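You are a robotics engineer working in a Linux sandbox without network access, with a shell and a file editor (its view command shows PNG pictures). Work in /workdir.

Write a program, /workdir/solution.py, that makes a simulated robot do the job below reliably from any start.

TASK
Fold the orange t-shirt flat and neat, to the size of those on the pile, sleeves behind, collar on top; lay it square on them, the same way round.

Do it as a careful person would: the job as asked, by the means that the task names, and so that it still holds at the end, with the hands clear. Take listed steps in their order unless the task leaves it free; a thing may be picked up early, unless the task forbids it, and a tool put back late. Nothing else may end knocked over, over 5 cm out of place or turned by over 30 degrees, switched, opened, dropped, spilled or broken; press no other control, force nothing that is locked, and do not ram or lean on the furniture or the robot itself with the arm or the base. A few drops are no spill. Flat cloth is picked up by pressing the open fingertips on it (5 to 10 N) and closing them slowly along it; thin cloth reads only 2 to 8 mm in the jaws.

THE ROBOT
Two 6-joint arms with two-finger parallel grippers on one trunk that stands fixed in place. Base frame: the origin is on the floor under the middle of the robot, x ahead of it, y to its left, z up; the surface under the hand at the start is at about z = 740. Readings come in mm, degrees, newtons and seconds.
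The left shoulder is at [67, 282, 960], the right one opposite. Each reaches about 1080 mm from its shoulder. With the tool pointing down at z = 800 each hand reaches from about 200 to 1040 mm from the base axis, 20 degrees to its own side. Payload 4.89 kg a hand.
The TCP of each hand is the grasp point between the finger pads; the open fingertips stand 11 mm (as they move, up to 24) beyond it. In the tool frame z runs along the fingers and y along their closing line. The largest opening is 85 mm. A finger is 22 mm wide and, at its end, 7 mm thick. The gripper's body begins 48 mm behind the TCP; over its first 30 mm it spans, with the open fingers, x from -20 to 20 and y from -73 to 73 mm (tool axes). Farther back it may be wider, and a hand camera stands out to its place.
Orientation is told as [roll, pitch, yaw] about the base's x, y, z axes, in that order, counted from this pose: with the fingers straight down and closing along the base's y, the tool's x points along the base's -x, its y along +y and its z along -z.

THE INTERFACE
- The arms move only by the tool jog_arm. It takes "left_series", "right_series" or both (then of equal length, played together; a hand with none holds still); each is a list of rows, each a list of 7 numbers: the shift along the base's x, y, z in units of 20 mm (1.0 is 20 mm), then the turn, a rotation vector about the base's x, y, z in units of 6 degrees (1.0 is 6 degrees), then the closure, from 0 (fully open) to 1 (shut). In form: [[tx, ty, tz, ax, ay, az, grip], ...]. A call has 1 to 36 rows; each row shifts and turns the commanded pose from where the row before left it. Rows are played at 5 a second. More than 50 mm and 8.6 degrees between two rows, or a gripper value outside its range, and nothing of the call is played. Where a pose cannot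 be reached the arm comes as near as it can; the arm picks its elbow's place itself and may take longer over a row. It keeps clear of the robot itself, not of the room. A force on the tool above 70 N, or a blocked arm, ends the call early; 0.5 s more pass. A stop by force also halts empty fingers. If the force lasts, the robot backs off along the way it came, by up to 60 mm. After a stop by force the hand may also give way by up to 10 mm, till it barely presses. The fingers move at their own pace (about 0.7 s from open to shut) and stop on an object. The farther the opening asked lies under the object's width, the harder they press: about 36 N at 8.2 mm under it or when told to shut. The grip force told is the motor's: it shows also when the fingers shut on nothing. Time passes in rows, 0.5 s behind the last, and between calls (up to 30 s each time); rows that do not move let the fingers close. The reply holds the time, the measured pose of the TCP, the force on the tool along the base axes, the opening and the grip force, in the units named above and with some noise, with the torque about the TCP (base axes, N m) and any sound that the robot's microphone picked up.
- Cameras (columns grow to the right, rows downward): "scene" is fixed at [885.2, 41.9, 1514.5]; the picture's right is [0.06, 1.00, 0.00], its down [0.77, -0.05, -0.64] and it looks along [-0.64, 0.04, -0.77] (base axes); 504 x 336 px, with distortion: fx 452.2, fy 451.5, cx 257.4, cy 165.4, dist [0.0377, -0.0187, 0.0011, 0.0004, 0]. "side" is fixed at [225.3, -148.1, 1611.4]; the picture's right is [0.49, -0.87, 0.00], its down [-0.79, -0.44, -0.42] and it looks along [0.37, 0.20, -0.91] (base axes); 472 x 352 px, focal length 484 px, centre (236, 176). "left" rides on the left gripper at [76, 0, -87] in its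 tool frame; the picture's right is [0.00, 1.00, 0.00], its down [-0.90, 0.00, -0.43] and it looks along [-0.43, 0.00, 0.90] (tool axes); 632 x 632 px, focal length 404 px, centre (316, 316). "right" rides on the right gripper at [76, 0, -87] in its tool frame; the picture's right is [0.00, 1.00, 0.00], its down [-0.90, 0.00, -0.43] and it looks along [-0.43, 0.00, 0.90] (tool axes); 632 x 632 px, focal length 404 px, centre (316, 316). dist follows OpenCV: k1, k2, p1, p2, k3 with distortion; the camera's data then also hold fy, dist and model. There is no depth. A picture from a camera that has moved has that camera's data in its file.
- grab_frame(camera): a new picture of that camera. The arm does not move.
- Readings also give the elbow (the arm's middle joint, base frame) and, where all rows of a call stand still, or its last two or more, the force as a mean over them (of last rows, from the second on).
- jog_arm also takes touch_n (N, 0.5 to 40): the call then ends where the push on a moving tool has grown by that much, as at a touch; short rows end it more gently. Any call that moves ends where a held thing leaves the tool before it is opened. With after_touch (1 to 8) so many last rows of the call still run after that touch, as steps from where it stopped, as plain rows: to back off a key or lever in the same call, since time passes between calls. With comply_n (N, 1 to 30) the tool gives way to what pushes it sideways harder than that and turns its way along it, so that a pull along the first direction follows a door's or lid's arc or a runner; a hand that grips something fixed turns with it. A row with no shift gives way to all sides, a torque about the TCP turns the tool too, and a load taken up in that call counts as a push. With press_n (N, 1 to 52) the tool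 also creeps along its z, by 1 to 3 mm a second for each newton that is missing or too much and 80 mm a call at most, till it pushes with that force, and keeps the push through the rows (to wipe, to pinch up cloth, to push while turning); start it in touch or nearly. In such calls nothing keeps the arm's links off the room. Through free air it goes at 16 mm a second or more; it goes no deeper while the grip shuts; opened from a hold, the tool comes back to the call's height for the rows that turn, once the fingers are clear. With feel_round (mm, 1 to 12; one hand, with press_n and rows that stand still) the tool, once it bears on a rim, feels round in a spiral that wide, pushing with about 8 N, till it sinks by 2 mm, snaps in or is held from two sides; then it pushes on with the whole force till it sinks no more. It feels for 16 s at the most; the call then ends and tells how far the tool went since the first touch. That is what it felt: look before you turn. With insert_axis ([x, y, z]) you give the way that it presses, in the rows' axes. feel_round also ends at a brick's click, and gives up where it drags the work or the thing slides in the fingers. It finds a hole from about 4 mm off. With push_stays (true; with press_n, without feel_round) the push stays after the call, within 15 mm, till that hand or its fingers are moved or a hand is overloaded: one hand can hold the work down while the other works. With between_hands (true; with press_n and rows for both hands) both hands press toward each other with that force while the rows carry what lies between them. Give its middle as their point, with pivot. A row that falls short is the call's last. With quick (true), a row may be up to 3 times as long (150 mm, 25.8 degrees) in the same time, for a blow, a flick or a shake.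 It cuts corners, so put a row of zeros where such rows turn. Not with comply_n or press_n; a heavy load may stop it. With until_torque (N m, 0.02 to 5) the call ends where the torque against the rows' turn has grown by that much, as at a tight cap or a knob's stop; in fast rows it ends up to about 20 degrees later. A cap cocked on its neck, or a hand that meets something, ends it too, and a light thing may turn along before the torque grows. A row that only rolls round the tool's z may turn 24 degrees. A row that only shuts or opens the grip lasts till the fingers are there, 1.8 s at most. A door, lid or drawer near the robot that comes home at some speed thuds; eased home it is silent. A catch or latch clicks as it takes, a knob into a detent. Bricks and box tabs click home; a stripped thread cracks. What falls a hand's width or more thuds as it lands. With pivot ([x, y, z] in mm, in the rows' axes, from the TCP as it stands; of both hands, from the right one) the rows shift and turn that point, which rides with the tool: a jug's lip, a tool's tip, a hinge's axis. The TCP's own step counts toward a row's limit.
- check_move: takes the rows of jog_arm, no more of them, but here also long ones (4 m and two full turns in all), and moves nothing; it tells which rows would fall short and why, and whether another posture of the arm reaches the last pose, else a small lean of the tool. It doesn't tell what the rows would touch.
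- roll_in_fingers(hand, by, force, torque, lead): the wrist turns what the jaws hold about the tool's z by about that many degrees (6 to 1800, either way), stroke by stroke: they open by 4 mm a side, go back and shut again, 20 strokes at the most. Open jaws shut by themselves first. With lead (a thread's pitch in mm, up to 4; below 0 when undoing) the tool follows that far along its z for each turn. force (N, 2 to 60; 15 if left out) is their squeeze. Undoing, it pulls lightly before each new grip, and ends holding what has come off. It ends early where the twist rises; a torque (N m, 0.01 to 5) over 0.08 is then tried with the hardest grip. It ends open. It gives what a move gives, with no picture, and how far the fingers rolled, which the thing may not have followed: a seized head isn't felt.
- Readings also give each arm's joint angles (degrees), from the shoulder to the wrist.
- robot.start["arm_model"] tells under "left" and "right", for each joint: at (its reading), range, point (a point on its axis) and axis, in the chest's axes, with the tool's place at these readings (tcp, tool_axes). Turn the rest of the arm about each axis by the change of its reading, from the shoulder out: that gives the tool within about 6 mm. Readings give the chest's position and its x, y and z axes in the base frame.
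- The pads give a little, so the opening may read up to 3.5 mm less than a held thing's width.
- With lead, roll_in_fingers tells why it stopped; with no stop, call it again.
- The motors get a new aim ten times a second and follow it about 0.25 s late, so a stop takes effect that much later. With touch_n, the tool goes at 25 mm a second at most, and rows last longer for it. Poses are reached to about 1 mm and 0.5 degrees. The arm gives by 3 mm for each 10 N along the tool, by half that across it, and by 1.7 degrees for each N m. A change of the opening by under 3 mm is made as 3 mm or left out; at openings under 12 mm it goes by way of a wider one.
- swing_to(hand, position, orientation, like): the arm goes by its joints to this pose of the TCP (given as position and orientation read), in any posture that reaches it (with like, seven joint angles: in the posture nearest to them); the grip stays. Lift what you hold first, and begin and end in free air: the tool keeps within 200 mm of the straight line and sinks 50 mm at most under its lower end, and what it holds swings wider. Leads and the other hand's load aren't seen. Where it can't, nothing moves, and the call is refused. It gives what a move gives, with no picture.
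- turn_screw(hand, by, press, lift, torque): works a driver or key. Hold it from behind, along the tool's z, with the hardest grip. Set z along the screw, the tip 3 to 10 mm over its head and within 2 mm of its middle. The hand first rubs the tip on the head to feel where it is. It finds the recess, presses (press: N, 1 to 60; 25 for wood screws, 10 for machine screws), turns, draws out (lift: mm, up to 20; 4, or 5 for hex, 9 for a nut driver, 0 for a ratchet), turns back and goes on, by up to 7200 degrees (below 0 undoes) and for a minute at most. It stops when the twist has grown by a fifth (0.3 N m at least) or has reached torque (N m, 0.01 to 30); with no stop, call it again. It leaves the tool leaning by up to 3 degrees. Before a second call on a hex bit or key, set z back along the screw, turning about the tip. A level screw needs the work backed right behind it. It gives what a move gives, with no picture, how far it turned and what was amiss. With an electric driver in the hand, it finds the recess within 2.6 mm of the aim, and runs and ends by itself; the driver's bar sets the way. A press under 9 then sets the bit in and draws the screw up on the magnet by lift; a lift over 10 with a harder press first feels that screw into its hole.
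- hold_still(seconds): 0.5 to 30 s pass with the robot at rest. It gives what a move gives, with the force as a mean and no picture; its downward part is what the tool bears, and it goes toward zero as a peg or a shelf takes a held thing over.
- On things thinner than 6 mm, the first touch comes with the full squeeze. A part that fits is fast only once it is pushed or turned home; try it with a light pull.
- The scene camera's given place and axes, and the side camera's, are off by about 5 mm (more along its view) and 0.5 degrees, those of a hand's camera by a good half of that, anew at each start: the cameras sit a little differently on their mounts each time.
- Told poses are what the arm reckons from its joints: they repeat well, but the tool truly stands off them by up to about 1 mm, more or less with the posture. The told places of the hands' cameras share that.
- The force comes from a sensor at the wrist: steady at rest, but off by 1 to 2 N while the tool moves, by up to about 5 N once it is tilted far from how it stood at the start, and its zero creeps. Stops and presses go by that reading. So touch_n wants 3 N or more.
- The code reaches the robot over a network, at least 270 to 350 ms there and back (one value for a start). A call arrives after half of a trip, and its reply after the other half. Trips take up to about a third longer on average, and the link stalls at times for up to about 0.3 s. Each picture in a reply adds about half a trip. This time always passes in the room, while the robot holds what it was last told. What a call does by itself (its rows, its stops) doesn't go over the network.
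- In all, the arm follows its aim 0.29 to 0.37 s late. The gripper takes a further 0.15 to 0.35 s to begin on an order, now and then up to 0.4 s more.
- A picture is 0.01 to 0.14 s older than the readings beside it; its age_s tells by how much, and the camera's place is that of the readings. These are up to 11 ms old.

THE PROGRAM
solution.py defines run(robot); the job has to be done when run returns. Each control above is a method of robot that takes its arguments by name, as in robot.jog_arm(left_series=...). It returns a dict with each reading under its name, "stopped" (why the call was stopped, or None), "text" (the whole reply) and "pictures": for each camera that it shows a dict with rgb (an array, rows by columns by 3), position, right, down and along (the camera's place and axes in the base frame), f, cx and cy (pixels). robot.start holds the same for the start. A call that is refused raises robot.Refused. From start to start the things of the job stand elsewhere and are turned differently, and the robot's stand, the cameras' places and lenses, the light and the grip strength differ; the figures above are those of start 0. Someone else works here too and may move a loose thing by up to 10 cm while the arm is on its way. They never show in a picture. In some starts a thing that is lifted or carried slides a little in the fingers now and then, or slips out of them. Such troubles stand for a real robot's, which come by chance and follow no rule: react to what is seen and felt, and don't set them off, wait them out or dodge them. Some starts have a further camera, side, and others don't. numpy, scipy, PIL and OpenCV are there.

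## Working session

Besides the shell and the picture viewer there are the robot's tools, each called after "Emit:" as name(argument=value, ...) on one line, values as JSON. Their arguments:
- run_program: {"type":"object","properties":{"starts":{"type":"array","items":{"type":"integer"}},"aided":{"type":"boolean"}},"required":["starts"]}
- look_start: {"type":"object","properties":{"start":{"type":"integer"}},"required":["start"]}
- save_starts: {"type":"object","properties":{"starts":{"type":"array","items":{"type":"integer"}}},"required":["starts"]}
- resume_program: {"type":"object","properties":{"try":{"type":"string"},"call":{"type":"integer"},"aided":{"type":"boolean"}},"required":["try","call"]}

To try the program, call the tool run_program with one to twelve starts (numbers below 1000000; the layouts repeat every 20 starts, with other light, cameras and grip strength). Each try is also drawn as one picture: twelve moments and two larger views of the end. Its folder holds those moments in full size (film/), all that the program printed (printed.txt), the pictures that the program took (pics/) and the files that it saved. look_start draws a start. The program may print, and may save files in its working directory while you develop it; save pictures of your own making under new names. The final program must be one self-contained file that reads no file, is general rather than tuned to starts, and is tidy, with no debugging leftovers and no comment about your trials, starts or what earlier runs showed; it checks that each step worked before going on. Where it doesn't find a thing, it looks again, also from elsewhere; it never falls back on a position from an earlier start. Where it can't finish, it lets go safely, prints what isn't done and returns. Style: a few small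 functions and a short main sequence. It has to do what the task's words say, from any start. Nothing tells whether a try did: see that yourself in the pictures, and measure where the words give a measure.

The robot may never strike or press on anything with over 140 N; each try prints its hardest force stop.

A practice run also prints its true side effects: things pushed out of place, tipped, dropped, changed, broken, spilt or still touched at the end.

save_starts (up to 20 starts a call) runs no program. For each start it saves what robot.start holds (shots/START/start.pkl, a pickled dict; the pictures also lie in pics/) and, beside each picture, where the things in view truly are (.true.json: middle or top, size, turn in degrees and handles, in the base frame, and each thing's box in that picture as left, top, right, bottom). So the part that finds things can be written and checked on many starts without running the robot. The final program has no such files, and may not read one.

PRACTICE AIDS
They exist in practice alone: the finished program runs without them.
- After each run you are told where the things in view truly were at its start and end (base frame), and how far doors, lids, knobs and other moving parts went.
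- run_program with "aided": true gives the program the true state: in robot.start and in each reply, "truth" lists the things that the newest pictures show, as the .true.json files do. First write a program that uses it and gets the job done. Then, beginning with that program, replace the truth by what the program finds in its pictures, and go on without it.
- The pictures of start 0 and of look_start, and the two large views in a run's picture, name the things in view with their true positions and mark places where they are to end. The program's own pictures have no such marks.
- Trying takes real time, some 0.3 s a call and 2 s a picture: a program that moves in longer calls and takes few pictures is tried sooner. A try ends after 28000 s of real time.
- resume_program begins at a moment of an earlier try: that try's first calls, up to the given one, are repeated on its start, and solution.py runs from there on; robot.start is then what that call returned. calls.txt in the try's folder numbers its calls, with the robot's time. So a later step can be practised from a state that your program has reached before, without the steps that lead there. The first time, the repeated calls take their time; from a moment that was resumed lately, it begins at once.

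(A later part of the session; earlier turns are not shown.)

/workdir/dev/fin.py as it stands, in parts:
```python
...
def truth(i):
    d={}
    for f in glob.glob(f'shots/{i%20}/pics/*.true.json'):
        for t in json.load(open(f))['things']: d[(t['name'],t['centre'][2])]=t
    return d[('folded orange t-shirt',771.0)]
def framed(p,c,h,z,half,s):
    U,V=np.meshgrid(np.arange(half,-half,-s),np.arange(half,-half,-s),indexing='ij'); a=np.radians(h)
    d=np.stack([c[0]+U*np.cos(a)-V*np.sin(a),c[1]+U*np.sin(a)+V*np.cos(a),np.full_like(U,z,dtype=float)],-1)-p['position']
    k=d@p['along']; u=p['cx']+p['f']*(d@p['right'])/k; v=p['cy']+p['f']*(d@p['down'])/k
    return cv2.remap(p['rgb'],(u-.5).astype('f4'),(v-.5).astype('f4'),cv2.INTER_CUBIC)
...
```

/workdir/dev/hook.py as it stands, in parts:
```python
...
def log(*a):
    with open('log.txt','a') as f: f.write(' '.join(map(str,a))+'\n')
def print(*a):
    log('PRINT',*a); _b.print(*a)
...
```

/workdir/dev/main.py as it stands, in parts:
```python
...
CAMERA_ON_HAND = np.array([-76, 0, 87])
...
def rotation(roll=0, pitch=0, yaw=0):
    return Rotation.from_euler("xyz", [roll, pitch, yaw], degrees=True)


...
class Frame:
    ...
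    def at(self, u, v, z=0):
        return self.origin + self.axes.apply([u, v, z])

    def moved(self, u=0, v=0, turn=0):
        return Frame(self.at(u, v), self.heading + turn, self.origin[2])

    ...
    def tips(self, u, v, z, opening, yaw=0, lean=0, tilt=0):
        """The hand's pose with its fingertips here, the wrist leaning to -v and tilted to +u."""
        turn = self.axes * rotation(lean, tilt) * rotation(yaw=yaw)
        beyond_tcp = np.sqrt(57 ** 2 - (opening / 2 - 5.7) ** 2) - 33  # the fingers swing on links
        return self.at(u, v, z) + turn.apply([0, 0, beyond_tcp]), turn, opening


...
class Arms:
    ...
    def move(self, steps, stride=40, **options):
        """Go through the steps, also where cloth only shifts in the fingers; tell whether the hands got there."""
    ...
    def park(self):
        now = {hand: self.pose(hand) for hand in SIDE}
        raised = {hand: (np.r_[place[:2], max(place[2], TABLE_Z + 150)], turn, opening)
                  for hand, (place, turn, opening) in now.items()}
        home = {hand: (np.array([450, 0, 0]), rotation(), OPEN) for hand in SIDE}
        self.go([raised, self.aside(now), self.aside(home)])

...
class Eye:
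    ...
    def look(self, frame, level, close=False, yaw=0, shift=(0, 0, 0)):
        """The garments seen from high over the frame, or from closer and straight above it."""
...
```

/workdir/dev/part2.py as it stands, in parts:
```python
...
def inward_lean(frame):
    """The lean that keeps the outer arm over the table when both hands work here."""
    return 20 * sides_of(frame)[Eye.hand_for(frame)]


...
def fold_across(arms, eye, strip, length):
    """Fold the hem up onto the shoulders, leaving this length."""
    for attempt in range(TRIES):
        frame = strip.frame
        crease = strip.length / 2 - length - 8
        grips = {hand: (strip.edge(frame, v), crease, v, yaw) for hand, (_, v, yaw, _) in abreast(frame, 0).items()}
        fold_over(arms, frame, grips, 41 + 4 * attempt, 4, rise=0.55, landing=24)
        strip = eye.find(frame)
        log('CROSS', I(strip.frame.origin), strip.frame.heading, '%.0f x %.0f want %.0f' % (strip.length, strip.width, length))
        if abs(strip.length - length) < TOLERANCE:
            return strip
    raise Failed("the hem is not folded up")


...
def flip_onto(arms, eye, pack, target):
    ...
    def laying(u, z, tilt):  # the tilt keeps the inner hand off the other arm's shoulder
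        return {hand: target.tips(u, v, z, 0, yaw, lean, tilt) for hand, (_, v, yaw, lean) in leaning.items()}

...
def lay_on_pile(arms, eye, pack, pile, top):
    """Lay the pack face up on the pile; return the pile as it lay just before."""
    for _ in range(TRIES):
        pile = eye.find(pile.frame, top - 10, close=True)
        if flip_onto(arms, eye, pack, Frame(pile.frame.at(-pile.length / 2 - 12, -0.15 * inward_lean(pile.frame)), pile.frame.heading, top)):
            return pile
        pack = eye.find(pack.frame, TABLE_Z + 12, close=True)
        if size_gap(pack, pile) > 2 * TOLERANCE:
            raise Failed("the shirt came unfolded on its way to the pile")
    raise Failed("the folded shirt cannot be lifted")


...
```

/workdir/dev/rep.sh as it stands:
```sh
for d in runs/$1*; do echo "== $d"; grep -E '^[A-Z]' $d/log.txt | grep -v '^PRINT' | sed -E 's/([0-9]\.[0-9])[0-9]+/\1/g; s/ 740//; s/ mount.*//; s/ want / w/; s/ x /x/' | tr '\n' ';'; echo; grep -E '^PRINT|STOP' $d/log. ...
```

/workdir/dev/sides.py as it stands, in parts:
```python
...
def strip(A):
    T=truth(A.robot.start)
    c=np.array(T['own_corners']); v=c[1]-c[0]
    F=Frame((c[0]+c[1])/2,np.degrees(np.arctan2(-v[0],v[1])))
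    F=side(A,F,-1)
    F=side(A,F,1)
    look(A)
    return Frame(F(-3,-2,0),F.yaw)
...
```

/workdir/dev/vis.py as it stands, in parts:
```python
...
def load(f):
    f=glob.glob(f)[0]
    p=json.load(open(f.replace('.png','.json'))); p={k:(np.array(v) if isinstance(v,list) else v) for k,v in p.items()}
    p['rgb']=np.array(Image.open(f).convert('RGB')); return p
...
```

Emit:
run_program(starts=[21,37,33,26,32,20], aided=true)

```text
start 21: the program ran to its end; ended at 345 s after 106 calls; force stops 0; side effects: none; picture: runs/019_start21/film.png
truly, at the start (base frame, mm): orange t-shirt middle [564.0, 141.0, 742.0], its own corners (two of the hem, then the upper outer ends) [[314.0, -55.0, 742.0], [295.0, 309.0, 743.0], [676.0, 422.0, 743.0], [705.0, -127.0, 743.0]], the middle of its top edge [788.0, 153.0, 742.0], 100% lying open; player knob middle [640.0, -205.0, 748.0], turned -90.0 degrees; player knob middle [710.0, -200.0, 748.0], turned -90.0 degrees; motor pulley middle [620.0, -265.0, 748.0], turned -90.0 degrees; idler wheel middle [615.0, -327.0, 746.0], turned -90.0 degrees; small platter middle [755.0, -335.0, 746.0], turned -80.0 degrees; folded orange t-shirt middle [408.0, 487.0, 771.0], turned -90.0 degrees; single adapter middle [610.0, -400.0, 746.0], turned -90.0 degrees; folded orange t-shirt middle [417.0, 490.0, 750.0], turned -93.0 degrees
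truly, at the end (base frame, mm): orange t-shirt middle [396.0, 490.0, 792.0], its own corners (two of the hem, then the upper outer ends) [[522.0, 520.0, 792.0], [518.0, 439.0, 797.0], [415.0, 537.0, 791.0], [379.0, 446.0, 796.0]], the middle of its top edge [504.0, 482.0, 787.0], 28% lying open; motor pulley middle [620.0, -265.0, 748.0], turned -90.0 degrees; idler wheel middle [615.0, -327.0, 746.0], turned -90.0 degrees; player knob middle [640.0, -205.0, 748.0], turned -90.0 degrees; folded orange t-shirt middle [408.0, 487.0, 771.0], turned -90.0 degrees; single adapter middle [610.0, -400.0, 746.0], turned -90.0 degrees; folded orange t-shirt middle [417.0, 490.0, 750.0], turned -93.0 degrees; player knob middle [710.0, -200.0, 748.0], turned -90.0 degrees; small platter middle [755.0, -335.0, 746.0], turned -80.0 degrees

start 37: the program ran to its end; ended at 303 s after 98 calls; force stops 0; side effects: none; picture: runs/019_start37/film.png
truly, at the start (base frame, mm): orange t-shirt middle [514.0, 40.0, 742.0], its own corners (two of the hem, then the upper outer ends) [[264.0, -155.0, 742.0], [245.0, 209.0, 743.0], [626.0, 321.0, 743.0], [655.0, -227.0, 743.0]], the middle of its top edge [738.0, 52.0, 742.0], 100% lying open; player knob middle [660.0, -300.0, 748.0], turned -90.0 degrees; player knob middle [590.0, -305.0, 748.0], turned -90.0 degrees; motor pulley middle [570.0, -365.0, 748.0], turned -90.0 degrees; idler wheel middle [565.0, -427.0, 746.0], turned -90.0 degrees; small platter middle [705.0, -435.0, 746.0], turned -80.0 degrees; folded orange t-shirt middle [360.0, 410.0, 771.0], turned -91.0 degrees; folded orange t-shirt middle [369.0, 413.0, 750.0], turned -93.0 degrees; single adapter middle [560.0, -500.0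, 746.0], turned -90.0 degrees
truly, at the end (base frame, mm): orange t-shirt middle [345.0, 412.0, 793.0], its own corners (two of the hem, then the upper outer ends) [[468.0, 447.0, 798.0], [469.0, 350.0, 805.0], [364.0, 450.0, 788.0], [319.0, 373.0, 791.0]], the middle of its top edge [452.0, 409.0, 789.0], 29% lying open; folded orange t-shirt middle [360.0, 410.0, 771.0], turned -91.0 degrees; player knob middle [590.0, -305.0, 748.0], turned -90.0 degrees; motor pulley middle [570.0, -365.0, 748.0], turned -90.0 degrees; folded orange t-shirt middle [369.0, 413.0, 750.0], turned -93.0 degrees; idler wheel middle [565.0, -427.0, 746.0], turned -90.0 degrees; player knob middle [660.0, -300.0, 748.0], turned -90.0 degrees; single adapter middle [560.0, -500.0, 746.0], turned -90.0 degrees; small platter middle [705.0, -435.0, 746.0], turned -80.0 degrees

start 33: the program ran to its end; ended at 338 s after 105 calls; force stops 0; side effects: none; picture: runs/019_start33/film.png
truly, at the start (base frame, mm): orange t-shirt middle [514.0, 90.0, 742.0], its own corners (two of the hem, then the upper outer ends) [[264.0, -105.0, 742.0], [245.0, 259.0, 743.0], [626.0, 371.0, 743.0], [655.0, -177.0, 743.0]], the middle of its top edge [738.0, 102.0, 742.0], 100% lying open; player knob middle [590.0, -255.0, 748.0], turned -90.0 degrees; player knob middle [660.0, -250.0, 748.0], turned -90.0 degrees; folded orange t-shirt middle [365.0, 470.0, 771.0], turned -87.0 degrees; motor pulley middle [570.0, -315.0, 748.0], turned -90.0 degrees; folded orange t-shirt middle [375.0, 476.0, 750.0], turned -90.0 degrees; idler wheel middle [565.0, -377.0, 746.0], turned -90.0 degrees; small platter middle [705.0, -385.0, 746.0], turned -80.0 degrees; single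 adapter middle [560.0, -450.0, 746.0], turned -90.0 degrees
truly, at the end (base frame, mm): orange t-shirt middle [350.0, 475.0, 793.0], its own corners (two of the hem, then the upper outer ends) [[475.0, 510.0, 796.0], [479.0, 426.0, 801.0], [363.0, 523.0, 795.0], [339.0, 433.0, 794.0]], the middle of its top edge [456.0, 474.0, 787.0], 27% lying open; motor pulley middle [570.0, -315.0, 748.0], turned -90.0 degrees; player knob middle [590.0, -255.0, 748.0], turned -90.0 degrees; idler wheel middle [565.0, -377.0, 746.0], turned -90.0 degrees; folded orange t-shirt middle [365.0, 470.0, 771.0], turned -87.0 degrees; player knob middle [660.0, -250.0, 748.0], turned -90.0 degrees; single adapter middle [560.0, -450.0, 746.0], turned -90.0 degrees; folded orange t-shirt middle [375.0, 476.0, 750.0], turned -90.0 degrees; small platter middle [705.0, -385.0, 746.0], turned -80.0 degrees

start 26: the program ran to its end; ended at 305 s after 95 calls; force stops 0; side effects: none; picture: runs/019_start26/film.png
truly, at the start (base frame, mm): orange t-shirt middle [514.0, 40.0, 742.0], its own corners (two of the hem, then the upper outer ends) [[264.0, -155.0, 742.0], [245.0, 209.0, 743.0], [626.0, 321.0, 743.0], [655.0, -227.0, 743.0]], the middle of its top edge [738.0, 52.0, 742.0], 100% lying open; player knob middle [660.0, -300.0, 748.0], turned -90.0 degrees; player knob middle [590.0, -305.0, 748.0], turned -90.0 degrees; motor pulley middle [570.0, -365.0, 748.0], turned -90.0 degrees; idler wheel middle [565.0, -427.0, 746.0], turned -90.0 degrees; small platter middle [705.0, -435.0, 746.0], turned -80.0 degrees; single adapter middle [560.0, -500.0, 746.0], turned -90.0 degrees; folded orange t-shirt middle [362.0, 366.0, 771.0], turned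 -85.0 degrees; folded orange t-shirt middle [374.0, 374.0, 750.0], turned -88.0 degrees
truly, at the end (base frame, mm): orange t-shirt middle [356.0, 368.0, 792.0], its own corners (two of the hem, then the upper outer ends) [[482.0, 409.0, 799.0], [481.0, 321.0, 799.0], [373.0, 410.0, 790.0], [350.0, 321.0, 795.0]], the middle of its top edge [464.0, 373.0, 790.0], 29% lying open; folded orange t-shirt middle [362.0, 366.0, 771.0], turned -85.0 degrees; folded orange t-shirt middle [374.0, 374.0, 750.0], turned -88.0 degrees; player knob middle [590.0, -305.0, 748.0], turned -90.0 degrees; motor pulley middle [570.0, -365.0, 748.0], turned -90.0 degrees; idler wheel middle [565.0, -427.0, 746.0], turned -90.0 degrees; player knob middle [660.0, -300.0, 748.0], turned -90.0 degrees; single adapter middle [560.0, -500.0, 746.0], turned -90.0 degrees; small platter middle [705.0, -435.0, 746.0], turned -80.0 degrees

start 32: the program ran to its end; ended at 337 s after 105 calls; force stops 0; side effects: none; picture: runs/019_start32/film.png
truly, at the start (base frame, mm): orange t-shirt middle [564.0, 40.0, 742.0], its own corners (two of the hem, then the upper outer ends) [[314.0, -155.0, 742.0], [295.0, 209.0, 743.0], [676.0, 321.0, 743.0], [705.0, -227.0, 743.0]], the middle of its top edge [788.0, 52.0, 742.0], 100% lying open; folded orange t-shirt middle [419.0, 415.0, 771.0], turned -95.0 degrees; folded orange t-shirt middle [428.0, 413.0, 750.0], turned -98.0 degrees; player knob middle [640.0, -305.0, 748.0], turned -90.0 degrees; motor pulley middle [620.0, -365.0, 748.0], turned -90.0 degrees; player knob middle [710.0, -300.0, 748.0], turned -90.0 degrees; idler wheel middle [615.0, -427.0, 746.0], turned -90.0 degrees; single adapter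 middle [610.0, -500.0, 746.0], turned -90.0 degrees; small platter middle [755.0, -435.0, 746.0], turned -80.0 degrees
truly, at the end (base frame, mm): orange t-shirt middle [403.0, 416.0, 792.0], its own corners (two of the hem, then the upper outer ends) [[529.0, 456.0, 806.0], [525.0, 371.0, 802.0], [424.0, 467.0, 794.0], [395.0, 371.0, 796.0]], the middle of its top edge [511.0, 405.0, 789.0], 29% lying open; folded orange t-shirt middle [419.0, 415.0, 771.0], turned -95.0 degrees; folded orange t-shirt middle [428.0, 413.0, 750.0], turned -98.0 degrees; player knob middle [640.0, -305.0, 748.0], turned -90.0 degrees; motor pulley middle [620.0, -365.0, 748.0], turned -90.0 degrees; idler wheel middle [615.0, -427.0, 746.0], turned -90.0 degrees; player knob middle [710.0, -300.0, 748.0], turned -90.0 degrees; single adapter middle [610.0, -500.0, 746.0], turned -90.0 degrees; small platter middle [755.0, -435.0, 746.0], turned -80.0 degrees

start 20: the program ran to its end; ended at 312 s after 98 calls; force stops 0; side effects: none; picture: runs/019_start20/film.png
truly, at the start (base frame, mm): orange t-shirt middle [514.0, 40.0, 742.0], its own corners (two of the hem, then the upper outer ends) [[264.0, -155.0, 742.0], [245.0, 209.0, 743.0], [626.0, 321.0, 743.0], [655.0, -227.0, 743.0]], the middle of its top edge [738.0, 52.0, 742.0], 100% lying open; player knob middle [590.0, -305.0, 748.0], turned -90.0 degrees; player knob middle [660.0, -300.0, 748.0], turned -90.0 degrees; motor pulley middle [570.0, -365.0, 748.0], turned -90.0 degrees; folded orange t-shirt middle [380.0, 397.0, 771.0], turned -89.0 degrees; idler wheel middle [565.0, -427.0, 746.0], turned -90.0 degrees; folded orange t-shirt middle [388.0, 401.0, 750.0], turned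 -92.0 degrees; small platter middle [705.0, -435.0, 746.0], turned -80.0 degrees
truly, at the end (base frame, mm): orange t-shirt middle [357.0, 403.0, 792.0], its own corners (two of the hem, then the upper outer ends) [[481.0, 434.0, 791.0], [478.0, 346.0, 795.0], [378.0, 435.0, 787.0], [329.0, 370.0, 791.0]], the middle of its top edge [466.0, 407.0, 787.0], 29% lying open; folded orange t-shirt middle [380.0, 397.0, 771.0], turned -89.0 degrees; player knob middle [590.0, -305.0, 748.0], turned -90.0 degrees; folded orange t-shirt middle [388.0, 401.0, 750.0], turned -92.0 degrees; motor pulley middle [570.0, -365.0, 748.0], turned -90.0 degrees; idler wheel middle [565.0, -427.0, 746.0], turned -90.0 degrees; player knob middle [660.0, -300.0, 748.0], turned -90.0 degrees; single adapter middle [560.0, -500.0, 746.0], turned -90.0 degrees; small platter middle [705.0, -435.0, 746.0], turned -80.0 degrees
```

```bash
cd /workdir; bash dev/rep.sh 019; python3 dev/fin.py 019 3
```

```text
== runs/019_start20
PILE [376.6 396.8. ] 0.6 240x215 top 772.0;SIDE right (497 121) 3.0 499x387 w387;EXCESS -4.0;SIDE left (499 41) 4.2 498x221 w215;CROSS (623 52) 4.0 245x222 w249;PACK (620 50) 4.2 250x221;PACK (601 59) 130.2 247x219;LAID [-8.9  4. ] -2.5 244x220 True;OVER 11.0;
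| 4.5 3.3 > 4.5 3.3 | 5.7 4.5 > 4.8 4.5 | 7.5 7.5 > 7.2 7.2 | 9.6 9.9 > 8.1 8.4 
 c (357 403 792) top 814.0 own (481 434 791) (478 346 795) (378 435 787) (329 370 791) neck (466 407 787)
== runs/019_start21
PILE [408.7 486.3. ] -1.3 239x214 top 776.0;SIDE right (546 224) 3.0 501x387 w388;EXCESS 147.8;EXCESS 3.4;SIDE left (557 -17) 3.7 501x213 w214;CROSS (684 -7) 3.7 247x213 w250;PACK (681 -8) 3.5 250x214;PACK (664 45) 129.2 249x212;LAID [-0.5  1.8] -2.2 243x217 True;OVER 6.6;
92 pinch/flip_onto t=295.7 r=1311 l (670 164 767) (8 -4 -141) F(-0 0 1) w43.9 g1 | r (546 65 767) (-8 -4 40) F(-0 0 2) w44.5 g1 STOP stopped in row 12 (left hand): the held thing left the tool; the commanded pose is now the measured one
| 4.8 4.8 > 4.8 4.4 | 4.1 2.7 > 3.7 2.7 | 8.2 6.8 > 7.1 6.8 | 9.2 9.2  pinch 9.2 9.2 > 7.5 8.5 
 c (396 490 792) top 817.0 own (522 520 792) (518 439 797) (415 537 791) (379 446 796) neck (504 482 787)
== runs/019_start26
PILE [361.4 364.3. ] 3.8 239x214 top 773.0;SIDE right (498 123) 2.7 498x383 w386;EXCESS -3.4;SIDE left (499 42) 3.5 497x218 w214;CROSS (623 50) 2.7 243x218 w248;PACK (621 50) 3.2 246x216;PACK (603 54) 128.7 245x217;LAID [5.9 2.4] -1.2 243x220 True;OVER 9.6;
| 2.8 3.1 > 2.8 3.1 | 3.1 2.8 > 3.1 2.8 | 7.3 8.0 > 7.3 7.3 | 9.1 8.4 > 8.0 7.7 
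 c (356 368 792) top 815.0 own (482 409 799) (481 321 799) (373 410 790) (350 321 795) neck (464 373 790)
== runs/019_start32
PILE [419.2 414.4. ] -6.2 240x216 top 773.0;SIDE right (547 116) 3.0 500x391 w388;EXCESS 41.8;EXCESS -2.6;SIDE left (553 -21) 3.7 500x213 w216;CROSS (676 -13) 4.0 245x215 w250;PACK (675 -12) 3.7 246x215;PACK (658 10) 129.5 245x216;LAID [-4.  -1.5] -0.5 245x217 True;OVER 6.7;
| 4.5 5.1 > 3.2 5.1 | 4.8 4.5 > 4.8 4.5 | 7.2 7.7 > 6.7 7.2 | 9.9 9.1 > 8.0 8.0 
 c (403 416 792) top 811.0 own (529 456 806) (525 371 802) (424 467 794) (395 371 796) neck (511 405 789)
== runs/019_start33
PILE [365.2 470.6. ] 2.1 238x213 top 775.0;SIDE right (498 175) 2.5 499x384 w387;EXCESS 47.9;EXCESS -4.1;SIDE left (504 35) 2.5 498x212 w213;CROSS (628 41) 2.5 247x213 w249;PACK (626 40) 2.7 247x212;PACK (610 65) 129.0 247x212;LAID [-3.1  3.5] -2.2 242x213 True;OVER 6.9;
| 3.0 4.1 > 3.0 4.1 | 4.8 2.2 > 4.1 2.2 | 6.7 5.9 > 6.7 4.8 | 8.1 8.5 > 7.8 7.8 
 c (350 475 793) top 813.0 own (475 510 796) (479 426 801) (363 523 795) (339 433 794) neck (456 474 787)
== runs/019_start37
PILE [360.6 412.7. ] -2.0 240x216 top 772.0;SIDE right (497 125) 3.0 502x383 w389;EXCESS -0.3;SIDE left (501 44) 3.5 500x221 w216;CROSS (625 53) 4.0 250x219 w250;PACK (624 54) 4.0 248x217;PACK (611 62) 130.2 248x217;LAID [-1.9 -0.2] -0.2 246x222 True;OVER 4.9;
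| 2.7 3.3 > 2.7 3.3 | 5.7 2.7 > 3.3 2.4 | 7.5 8.1 > 7.2 7.2 | 8.4 8.4 > 7.5 7.5 
 c (345 412 793) top 816.0 own (468 447 798) (469 350 805) (364 450 788) (319 373 791) neck (452 409 789)
019_start20 size 247 x 232 edges beyond pile: fold 10 collar -7 right 4 left 13
019_start21 size 251 x 226 edges beyond pile: fold 3 collar 5 right 0 left 11
019_start26 size 249 x 226 edges beyond pile: fold -5 collar 10 right -0 left 12
019_start32 size 248 x 218 edges beyond pile: fold 5 collar -1 right -0 left 4
019_start33 size 254 x 227 edges beyond pile: fold 7 collar 3 right 2 left 10
019_start37 size 246 x 221 edges beyond pile: fold 3 collar -1 right 1 left 5
```

View /workdir/pics/m.png

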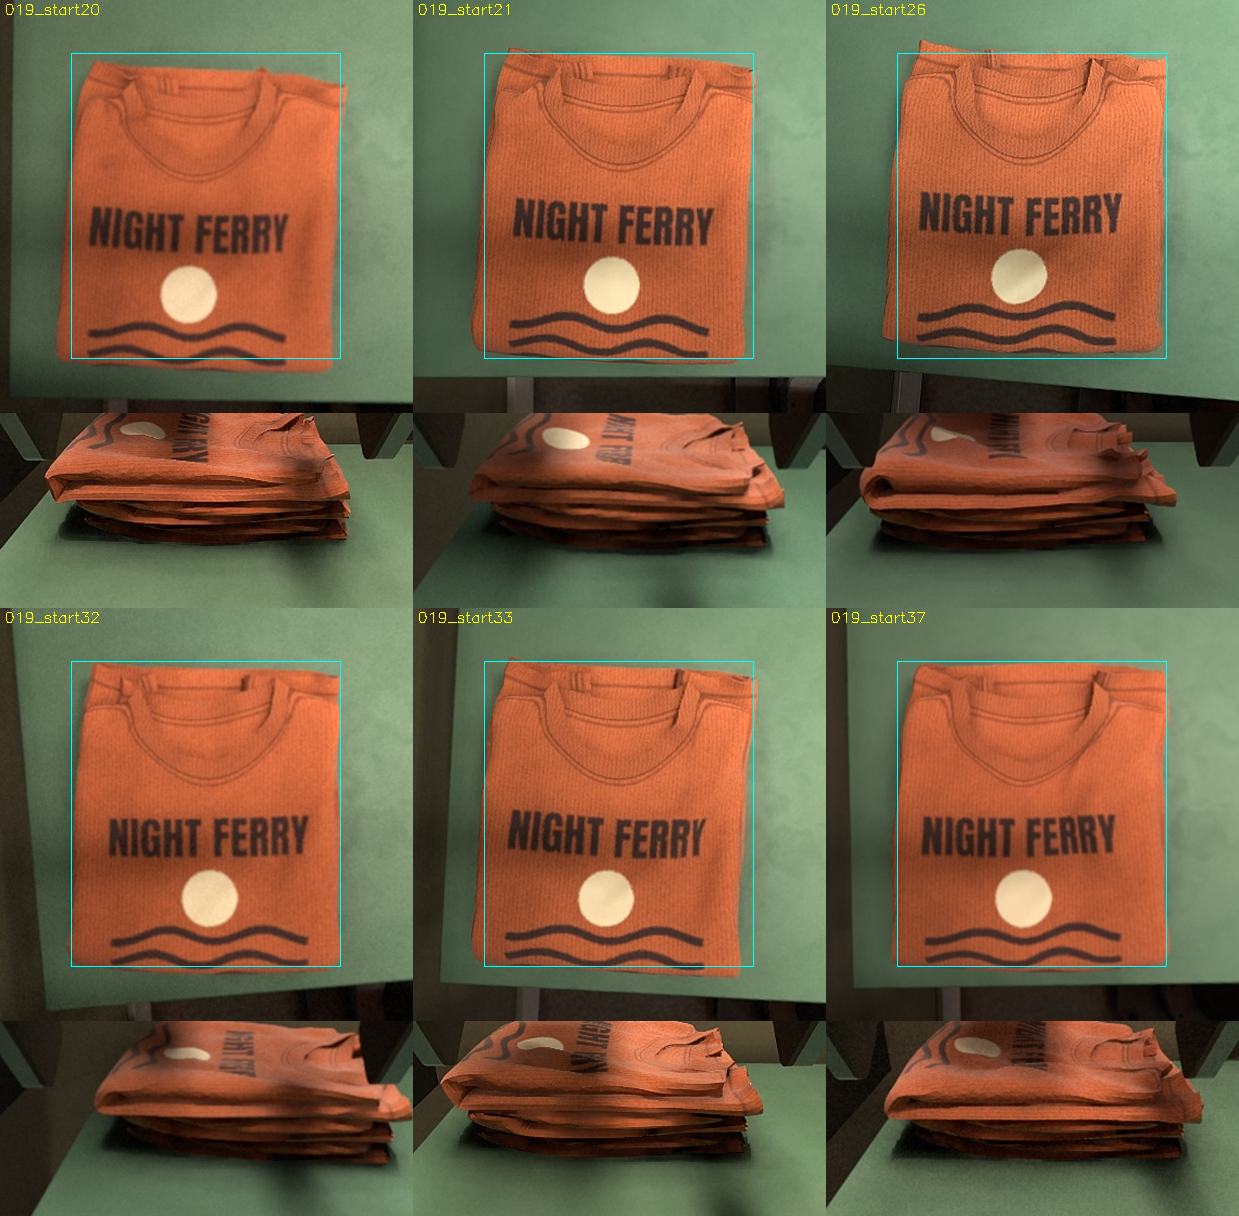

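```bash
cd /workdir && python3 - <<'E'
import sys; sys.path.insert(0,'dev')
from fin import truth
print([(i,*map(int,truth(i)['centre'][:2]),int(truth(i)['yaw']+90)) for i in range(20)])
s=open('dev/part2.py').read()
def rep(a,b):
    global s
    assert a in s,a
    s=s.replace(a,b)
rep("crease = strip.length / 2 - length - 8\n","crease = strip.length / 2 - length - 13\n")
rep("pile.frame.at(-pile.length / 2 - 12, -0.15 * inward_lean(pile.frame))","pile.frame.at(-pile.length / 2 - 12, 0)")
rep('''        return {hand: target.tips(u, v, z, 0, yaw, lean, tilt) for hand, (_, v, yaw, lean) in leaning.items()}''','''        drift = 0.002 * z * inward_lean(target)  # cloth hangs askew from leaning hands
        return {hand: target.tips(u, v - drift, z, 0, yaw, lean, tilt) for hand, (_, v, yaw, lean) in leaning.items()}''')
open('dev/part2.py','w').write(s)
E
cat > dev/extra.py <<'E'


def views(arms,eye,pile,top):
    for x in (-50,50): eye.look(pile.frame,top,close=True,shift=(x,-20,-90))
    R=rotation(0,-36,90); cam=pile.frame.at(0,-360,180)
    arms.move([{'right':(np.array([450,-100,980]),rotation(0,0,90),85)},{'right':(cam-R.apply(CAMERA_ON_HAND),R,85)}]); arms.robot.grab_frame(camera='right'); arms.park()
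E
cat > dev/t4.py <<'E'
_flip=flip_onto
def flip_onto(arms,eye,pack,target):
    c=target.at(132,0)
    for key,off in (((428,422),(24,-18,4)),((408,360),(-20,20,-5))):
        if np.linalg.norm(c[:2]-key)<6: target=target.moved(132).moved(*off).moved(-132); log('OFFSET',off)
    return _flip(arms,eye,pack,target)
E
cat dev/main.py dev/part2.py dev/extra.py dev/t4.py dev/hook.py > solution.py
```

```text
[(0, 380, 397, 1), (1, 408, 487, 0), (2, 428, 422, 3), (3, 395, 400, 2), (4, 390, 402, 12), (5, 408, 360, -2), (6, 362, 366, 5), (7, 400, 406, 5), (8, 373, 404, 3), (9, 364, 390, 0), (10, 379, 393, 5), (11, 381, 402, 9), (12, 419, 415, -5), (13, 365, 470, 3), (14, 368, 379, 8), (15, 399, 402, 3), (16, 389, 411, -4), (17, 360, 410, -1), (18, 430, 402, 1), (19, 392, 405, 5)]
```

Emit:
run_program(starts=[22,25,23,27,28,29], aided=true)

```text
start 22: the program ran to its end; ended at 365 s after 111 calls; force stops 0; side effects: none; picture: runs/020_start22/film.png
truly, at the start (base frame, mm): orange t-shirt middle [514.0, 40.0, 742.0], its own corners (two of the hem, then the upper outer ends) [[264.0, -155.0, 742.0], [245.0, 209.0, 743.0], [626.0, 321.0, 743.0], [655.0, -227.0, 743.0]], the middle of its top edge [738.0, 52.0, 742.0], 100% lying open; player knob middle [590.0, -305.0, 748.0], turned -90.0 degrees; player knob middle [660.0, -300.0, 748.0], turned -90.0 degrees; motor pulley middle [570.0, -365.0, 748.0], turned -90.0 degrees; idler wheel middle [565.0, -427.0, 746.0], turned -90.0 degrees; small platter middle [705.0, -435.0, 746.0], turned -80.0 degrees; folded orange t-shirt middle [428.0, 422.0, 771.0], turned -87.0 degrees; folded orange t-shirt middle [438.0, 428.0, 750.0], turned -90.0 degrees
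truly, at the end (base frame, mm): orange t-shirt middle [433.0, 413.0, 790.0], its own corners (two of the hem, then the upper outer ends) [[550.0, 470.0, 783.0], [555.0, 372.0, 777.0], [456.0, 462.0, 787.0], [412.0, 377.0, 799.0]], the middle of its top edge [546.0, 415.0, 780.0], 27% lying open; folded orange t-shirt middle [417.0, 435.0, 771.0], turned -91.0 degrees; player knob middle [590.0, -305.0, 748.0], turned -90.0 degrees; motor pulley middle [570.0, -365.0, 748.0], turned -90.0 degrees; folded orange t-shirt middle [426.0, 436.0, 750.0], turned -94.0 degrees; idler wheel middle [565.0, -427.0, 746.0], turned -90.0 degrees; player knob middle [660.0, -300.0, 748.0], turned -90.0 degrees; single adapter middle [560.0, -500.0, 746.0], turned -90.0 degrees; small platter middle [705.0, -435.0, 746.0], turned -80.0 degrees

start 25: the program ran to its end; ended at 371 s after 115 calls; force stops 0; side effects: none; picture: runs/020_start25/film.png
truly, at the start (base frame, mm): orange t-shirt middle [564.0, 41.0, 742.0], its own corners (two of the hem, then the upper outer ends) [[314.0, -155.0, 742.0], [295.0, 209.0, 743.0], [676.0, 322.0, 743.0], [705.0, -227.0, 743.0]], the middle of its top edge [788.0, 53.0, 742.0], 100% lying open; player knob middle [640.0, -305.0, 748.0], turned -90.0 degrees; player knob middle [710.0, -300.0, 748.0], turned -90.0 degrees; motor pulley middle [620.0, -365.0, 748.0], turned -90.0 degrees; folded orange t-shirt middle [408.0, 360.0, 771.0], turned -92.0 degrees; folded orange t-shirt middle [417.0, 362.0, 750.0], turned -94.0 degrees; idler wheel middle [615.0, -427.0, 746.0], turned -90.0 degrees; small platter middle [755.0, -435.0, 746.0], turned -80.0 degrees
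truly, at the end (base frame, mm): orange t-shirt middle [384.0, 380.0, 791.0], its own corners (two of the hem, then the upper outer ends) [[504.0, 403.0, 791.0], [499.0, 317.0, 793.0], [422.0, 412.0, 790.0], [367.0, 347.0, 802.0]], the middle of its top edge [491.0, 370.0, 787.0], 27% lying open; folded orange t-shirt middle [413.0, 356.0, 771.0], turned -90.0 degrees; folded orange t-shirt middle [421.0, 360.0, 750.0], turned -93.0 degrees; player knob middle [640.0, -305.0, 748.0], turned -90.0 degrees; motor pulley middle [620.0, -365.0, 748.0], turned -90.0 degrees; idler wheel middle [615.0, -427.0, 746.0], turned -90.0 degrees; player knob middle [710.0, -300.0, 748.0], turned -90.0 degrees; single adapter middle [610.0, -500.0, 746.0], turned -90.0 degrees; small platter middle [755.0, -435.0, 746.0], turned -80.0 degrees

start 23: the program ran to its end; ended at 346 s after 109 calls; force stops 0; side effects: none; picture: runs/020_start23/film.png
truly, at the start (base frame, mm): orange t-shirt middle [514.0, 40.0, 742.0], its own corners (two of the hem, then the upper outer ends) [[264.0, -155.0, 742.0], [245.0, 209.0, 743.0], [626.0, 321.0, 743.0], [655.0, -227.0, 743.0]], the middle of its top edge [738.0, 52.0, 742.0], 100% lying open; player knob middle [660.0, -300.0, 748.0], turned -90.0 degrees; player knob middle [590.0, -305.0, 748.0], turned -90.0 degrees; motor pulley middle [570.0, -365.0, 748.0], turned -90.0 degrees; folded orange t-shirt middle [395.0, 400.0, 771.0], turned -88.0 degrees; idler wheel middle [565.0, -427.0, 746.0], turned -90.0 degrees; folded orange t-shirt middle [403.0, 405.0, 750.0], turned -91.0 degrees; small platter middle [705.0, -435.0, 746.0], turned -80.0 degrees
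truly, at the end (base frame, mm): orange t-shirt middle [380.0, 401.0, 792.0], its own corners (two of the hem, then the upper outer ends) [[495.0, 450.0, 799.0], [507.0, 354.0, 792.0], [401.0, 449.0, 791.0], [375.0, 363.0, 800.0]], the middle of its top edge [493.0, 402.0, 787.0], 29% lying open; folded orange t-shirt middle [395.0, 400.0, 771.0], turned -88.0 degrees; player knob middle [590.0, -305.0, 748.0], turned -90.0 degrees; folded orange t-shirt middle [403.0, 405.0, 750.0], turned -91.0 degrees; motor pulley middle [570.0, -365.0, 748.0], turned -90.0 degrees; idler wheel middle [565.0, -427.0, 746.0], turned -90.0 degrees; player knob middle [660.0, -300.0, 748.0], turned -90.0 degrees; single adapter middle [560.0, -500.0, 746.0], turned -90.0 degrees; small platter middle [705.0, -435.0, 746.0], turned -80.0 degrees

start 27: the program ran to its end; ended at 344 s after 110 calls; force stops 0; side effects: none; picture: runs/020_start27/film.png
truly, at the start (base frame, mm): orange t-shirt middle [514.0, 40.0, 742.0], its own corners (two of the hem, then the upper outer ends) [[264.0, -155.0, 742.0], [245.0, 209.0, 743.0], [626.0, 321.0, 743.0], [655.0, -227.0, 743.0]], the middle of its top edge [738.0, 52.0, 742.0], 100% lying open; folded orange t-shirt middle [400.0, 406.0, 771.0], turned -85.0 degrees; folded orange t-shirt middle [412.0, 414.0, 750.0], turned -88.0 degrees; player knob middle [590.0, -305.0, 748.0], turned -90.0 degrees; player knob middle [660.0, -300.0, 748.0], turned -90.0 degrees; motor pulley middle [570.0, -365.0, 748.0], turned -90.0 degrees; idler wheel middle [565.0, -427.0, 746.0], turned -90.0 degrees
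truly, at the end (base frame, mm): orange t-shirt middle [385.0, 404.0, 793.0], its own corners (two of the hem, then the upper outer ends) [[496.0, 447.0, 796.0], [515.0, 370.0, 798.0], [400.0, 449.0, 787.0], [375.0, 370.0, 794.0]], the middle of its top edge [497.0, 416.0, 788.0], 28% lying open; folded orange t-shirt middle [400.0, 406.0, 771.0], turned -85.0 degrees; player knob middle [590.0, -305.0, 748.0], turned -90.0 degrees; folded orange t-shirt middle [412.0, 414.0, 750.0], turned -88.0 degrees; motor pulley middle [570.0, -365.0, 748.0], turned -90.0 degrees; idler wheel middle [565.0, -427.0, 746.0], turned -90.0 degrees; player knob middle [660.0, -300.0, 748.0], turned -90.0 degrees; single adapter middle [560.0, -500.0, 746.0], turned -90.0 degrees; small platter middle [705.0, -435.0, 746.0], turned -80.0 degrees

start 28: the program ran to its end; ended at 335 s after 104 calls; force stops 0; side effects: none; picture: runs/020_start28/film.png
truly, at the start (base frame, mm): orange t-shirt middle [514.0, 40.0, 742.0], its own corners (two of the hem, then the upper outer ends) [[264.0, -155.0, 742.0], [245.0, 209.0, 743.0], [626.0, 321.0, 743.0], [655.0, -227.0, 743.0]], the middle of its top edge [738.0, 52.0, 742.0], 100% lying open; player knob middle [660.0, -300.0, 748.0], turned -90.0 degrees; player knob middle [590.0, -305.0, 748.0], turned -90.0 degrees; motor pulley middle [570.0, -365.0, 748.0], turned -90.0 degrees; small platter middle [705.0, -435.0, 746.0], turned -80.0 degrees; idler wheel middle [565.0, -427.0, 746.0], turned -90.0 degrees; folded orange t-shirt middle [373.0, 404.0, 771.0], turned -87.0 degrees; single adapter middle [560.0, -500.0, 746.0], turned -90.0 degrees; folded orange t-shirt middle [383.0, 411.0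, 750.0], turned -89.0 degrees
truly, at the end (base frame, mm): orange t-shirt middle [362.0, 402.0, 793.0], its own corners (two of the hem, then the upper outer ends) [[480.0, 446.0, 795.0], [489.0, 366.0, 798.0], [385.0, 447.0, 790.0], [360.0, 362.0, 799.0]], the middle of its top edge [471.0, 412.0, 787.0], 28% lying open; folded orange t-shirt middle [373.0, 404.0, 771.0], turned -87.0 degrees; player knob middle [590.0, -305.0, 748.0], turned -90.0 degrees; motor pulley middle [570.0, -365.0, 748.0], turned -90.0 degrees; folded orange t-shirt middle [383.0, 411.0, 750.0], turned -89.0 degrees; idler wheel middle [565.0, -427.0, 746.0], turned -90.0 degrees; player knob middle [660.0, -300.0, 748.0], turned -90.0 degrees; single adapter middle [560.0, -500.0, 746.0], turned -90.0 degrees; small platter middle [705.0, -435.0, 746.0], turned -80.0 degrees

start 29: the program ran to its end; ended at 340 s after 104 calls; force stops 0; side effects: none; picture: runs/020_start29/film.png
truly, at the start (base frame, mm): orange t-shirt middle [514.0, 40.0, 742.0], its own corners (two of the hem, then the upper outer ends) [[264.0, -155.0, 742.0], [245.0, 209.0, 743.0], [626.0, 321.0, 743.0], [655.0, -227.0, 743.0]], the middle of its top edge [738.0, 52.0, 742.0], 100% lying open; player knob middle [660.0, -300.0, 748.0], turned -90.0 degrees; player knob middle [590.0, -305.0, 748.0], turned -90.0 degrees; motor pulley middle [570.0, -365.0, 748.0], turned -90.0 degrees; folded orange t-shirt middle [364.0, 390.0, 771.0], turned -90.0 degrees; folded orange t-shirt middle [373.0, 393.0, 750.0], turned -92.0 degrees; small platter middle [705.0, -435.0, 746.0], turned -80.0 degrees; idler wheel middle [565.0, -427.0, 746.0], turned -90.0 degrees; single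 adapter middle [560.0, -500.0, 746.0], turned -90.0 degrees
truly, at the end (base frame, mm): orange t-shirt middle [345.0, 392.0, 792.0], its own corners (two of the hem, then the upper outer ends) [[471.0, 429.0, 795.0], [463.0, 338.0, 801.0], [371.0, 431.0, 790.0], [340.0, 351.0, 797.0]], the middle of its top edge [459.0, 393.0, 788.0], 28% lying open; folded orange t-shirt middle [364.0, 390.0, 771.0], turned -90.0 degrees; player knob middle [590.0, -305.0, 748.0], turned -90.0 degrees; folded orange t-shirt middle [373.0, 393.0, 750.0], turned -92.0 degrees; motor pulley middle [570.0, -365.0, 748.0], turned -90.0 degrees; idler wheel middle [565.0, -427.0, 746.0], turned -90.0 degrees; player knob middle [660.0, -300.0, 748.0], turned -90.0 degrees; single adapter middle [560.0, -500.0, 746.0], turned -90.0 degrees; small platter middle [705.0, -435.0, 746.0], turned -80.0 degrees
```

```bash
cd /workdir; bash dev/rep.sh 020; python3 dev/fin.py 020 3
```

```text
== runs/020_start22
PILE [428.1 419.8. ] 2.1 238x214 top 775.0;SIDE right (496 120) 3.5 500x385 w387;EXCESS -4.1;SIDE left (501 39) 4.5 500x215 w214;CROSS (624 49) 5.5 254x216 w250;PACK (621 46) 5.5 256x215;PACK (602 50) 130.5 254x215;OFFSET (24, -18, 4);LAID [ 15.4 -15.2] 4.7 255x228 True;OVER 28.7;LAID [ 3.1 -4.7] 0.0 253x224 True;OVER 10.4;
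| 3.2 4.9 > 2.9 4.9 | 4.3 4.3 > 4.3 4.3 | 7.9 6.8 > 7.6 6.5 | 7.9 8.5 > 7.2 7.6 
 c (433 413 790) top 812.0 own (550 470 783) (555 372 777) (456 462 787) (412 377 799) neck (546 415 780)
== runs/020_start23
PILE [394.9 400.8. ] 1.3 239x215 top 774.0;SIDE right (497 119) 2.7 502x389 w388;EXCESS -4.0;SIDE left (501 36) 3.2 499x219 w215;CROSS (623 44) 3.7 254x219 w250;PACK (620 45) 3.5 255x219;PACK (605 53) 129.2 253x219;LAID [-7.3 -0.6] 0.0 242x217 True;OVER 8.6;
88 pinch/flip_onto t=278.2 r=736 l (610 173 767) (9 -4 -141) F(-2 2 1) w40.3 g0 | r (488 73 767) (-9 -4 40) F(0 0 2) w39.5 g1 STOP stopped in row 14 (left hand): the held thing left the tool; the commanded pose is now the measured one
89 pinch/flip_onto t=281.7 r=771 l (617 166 770) (17 -4 -142) F(-3 2 2) w12.3 g5 | r (492 68 769) (-17 -4 40) F(-1 1 4) w13.2 g5 STOP stopped in row 13 (left hand): the held thing left the tool; the commanded pose is now the measured one
| 3.1 4.8 > 3.1 4.5 | 3.1 4.8 > 3.1 4.8 | 6.4 7.3 > 5.9 7.3 | 12.3 13.2 | 8.4 9.2 > 7.3 8.1 
 c (380 401 792) top 811.0 own (495 450 799) (507 354 792) (401 449 791) (375 363 800) neck (493 402 787)
== runs/020_start25
PILE [407.9 360.2. ] -2.8 240x215 top 772.0;SIDE right (545 122) 2.7 501x382 w387;EXCESS 44.5;EXCESS -4.9;SIDE left (552 -12) 3.2 499x215 w215;CROSS (674 -5) 3.5 252x214 w249;PACK (672 -5) 3.0 253x214;PACK (654 16) 128.7 253x212;OFFSET (-20, 20, -5);LAID [-14.5  14.1] -4.0 261x228 True;OVER 30.2;LAID [-6.6  9.2] -2.0 251x227 True;OVER 16.3;
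| 3.9 3.1 > 3.9 3.1 | 4.7 3.9 > 4.3 4.3 | 6.2 7.0 > 6.2 6.6 | 8.2 8.2 > 7.4 7.0 
 c (384 380 791) top 817.0 own (504 403 791) (499 317 793) (422 412 790) (367 347 802) neck (491 370 787)
== runs/020_start27
PILE [399.1 405.8. ] 4.2 238x215 top 774.0;SIDE right (497 121) 3.5 500x387 w387;EXCESS -5.7;SIDE left (501 36) 4.2 498x215 w215;CROSS (620 47) 4.2 251x214 w249;PACK (619 46) 4.7 254x212;PACK (604 54) 130.2 251x214;LAID [-3.1  0.3] 1.2 242x219 True;OVER 4.8;
| 3.2 5.6 > 3.2 3.6 | 3.6 3.2 > 3.6 3.2 | 6.8 6.4 > 6.4 6.4 | 9.6 9.2 > 8.1 8.1 
 c (385 404 793) top 820.0 own (496 447 796) (515 370 798) (400 449 787) (375 370 794) neck (497 416 788)
== runs/020_start28
PILE [373.3 404.5. ] 2.1 240x215 top 774.0;SIDE right (497 123) 3.0 499x388 w388;EXCESS -1.9;SIDE left (501 39) 3.7 500x217 w215;CROSS (622 49) 4.0 253x217 w250;PACK (621 49) 4.0 255x214;PACK (608 56) 129.5 252x215;LAID [-0.8 -0.8] 0.7 239x216 True;OVER 2.9;
| 2.4 4.5 > 2.4 3.2 | 5.6 3.2 > 3.5 3.2 | 7.7 7.7 > 7.2 7.7 | 8.8 8.0 > 7.7 7.2 
 c (362 402 793) top 816.0 own (480 446 795) (489 366 798) (385 447 790) (360 362 799) neck (471 412 787)
== runs/020_start29
PILE [364.7 390.5. ] -0.7 239x215 top 772.0;SIDE right (497 123) 2.7 498x383 w387;EXCESS -2.5;SIDE left (501 43) 3.5 497x220 w215;CROSS (621 52) 3.7 252x220 w249;PACK (618 52) 3.5 253x221;PACK (604 59) 129.7 252x218;LAID [-9.   0.6] -1.2 243x220 True;OVER 10.1;
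| 2.8 3.1 > 2.8 3.1 | 3.1 2.8 > 3.1 2.8 | 5.6 6.7 > 5.6 6.4 | 8.4 7.3 > 7.6 6.7 
 c (345 392 792) top 813.0 own (471 429 795) (463 338 801) (371 431 790) (340 351 797) neck (459 393 788)
020_start22 size 257 x 226 edges beyond pile: fold 3 collar 10 right 8 left 3
020_start23 size 243 x 221 edges beyond pile: fold 7 collar -7 right 3 left 3
020_start25 size 254 x 230 edges beyond pile: fold 15 collar -5 right -4 left 19
020_start27 size 245 x 222 edges beyond pile: fold 3 collar -3 right 4 left 3
020_start28 size 240 x 216 edges beyond pile: fold -1 collar -3 right 1 left -0
020_start29 size 243 x 221 edges beyond pile: fold 9 collar -10 right -1 left 7
```

View /workdir/pics/m.png

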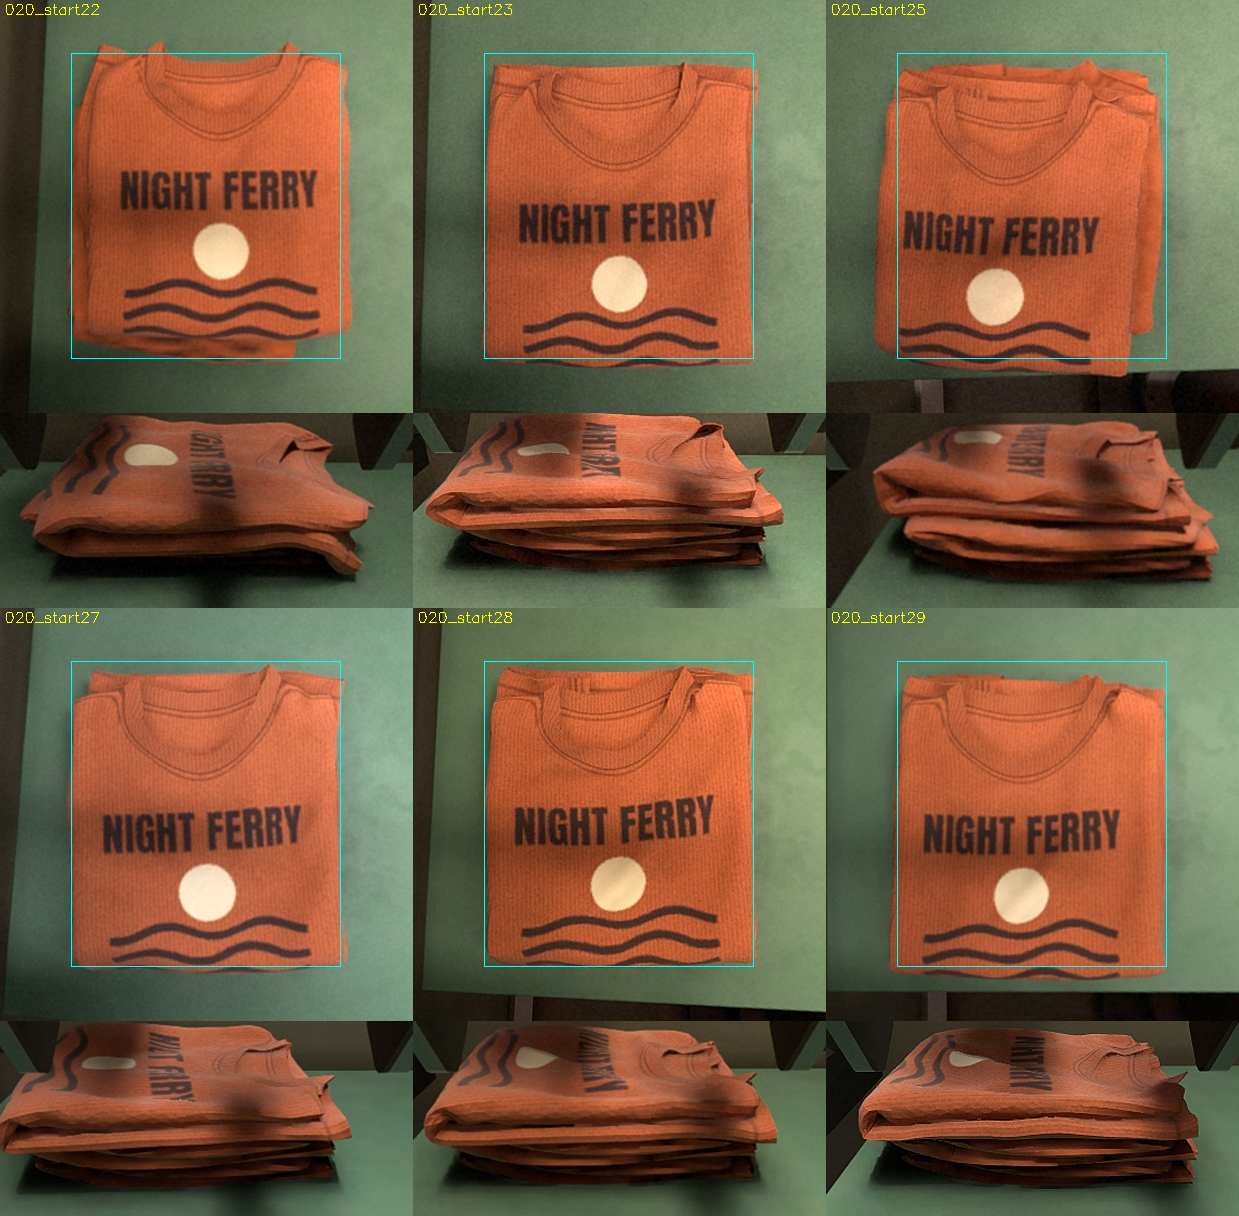

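```bash
cd /workdir && cat > dev/hmap.py <<'E'
import sys; sys.path.insert(0,'dev')
from fin import *
ims=[]
for d in sys.argv[1:]:
    d=glob.glob(f'runs/{d}*')[0]; T=truth(int(d.split('start')[1])); c=T['centre'][:2]; h=T['yaw']+90
    fs=sorted(glob.glob(f'{d}/pics/*_left.png'))[-3:]; P=[load(f) for f in fs]
    for p in P:
        g=np.log(p['rgb'].astype('f4').sum(2)+10); p['o']=p['rgb']; p['rgb']=cv2.GaussianBlur(g,(0,0),.7)-cv2.GaussianBlur(g,(0,0),5)
    zs=np.arange(775,830,.5); S=[]; B=lambda x:cv2.GaussianBlur(x,(0,0),6)
    for z in zs:
        A=[framed(p,c,h,z,140,.9) for p in P]
        S.append(B(sum(B(a*b)/np.sqrt(B(a*a)*B(b*b)+1e-12) for a,b in ((A[0],A[1]),(A[1],A[2]),(A[0],A[2])))))
    Z=zs[np.argmax(S,0)]; core=Z[35:-35,50:-50]; print(d,np.percentile(core,[2,10,50,90,98]))
    col=cv2.applyColorMap(np.uint8((Z-775)/55*255),cv2.COLORMAP_JET)[...,::-1]
    o=framed(dict(P[0],rgb=P[0]['o']),c,h,800,140,.9); ims.append(np.vstack([o,col]))
Image.fromarray(np.hstack(ims)).save('pics/m.png')
E
python3 dev/hmap.py 020_start23 020_start27 020_start28 020_start29
```

```text
runs/020_start23 [784.  789.5 797.5 803.  806. ]
runs/020_start27 [789.5 795.5 801.5 811.  818. ]
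runs/020_start28 [786.  792.5 803.5 812.  814. ]
runs/020_start29 [787. 792. 802. 807. 810.]
```

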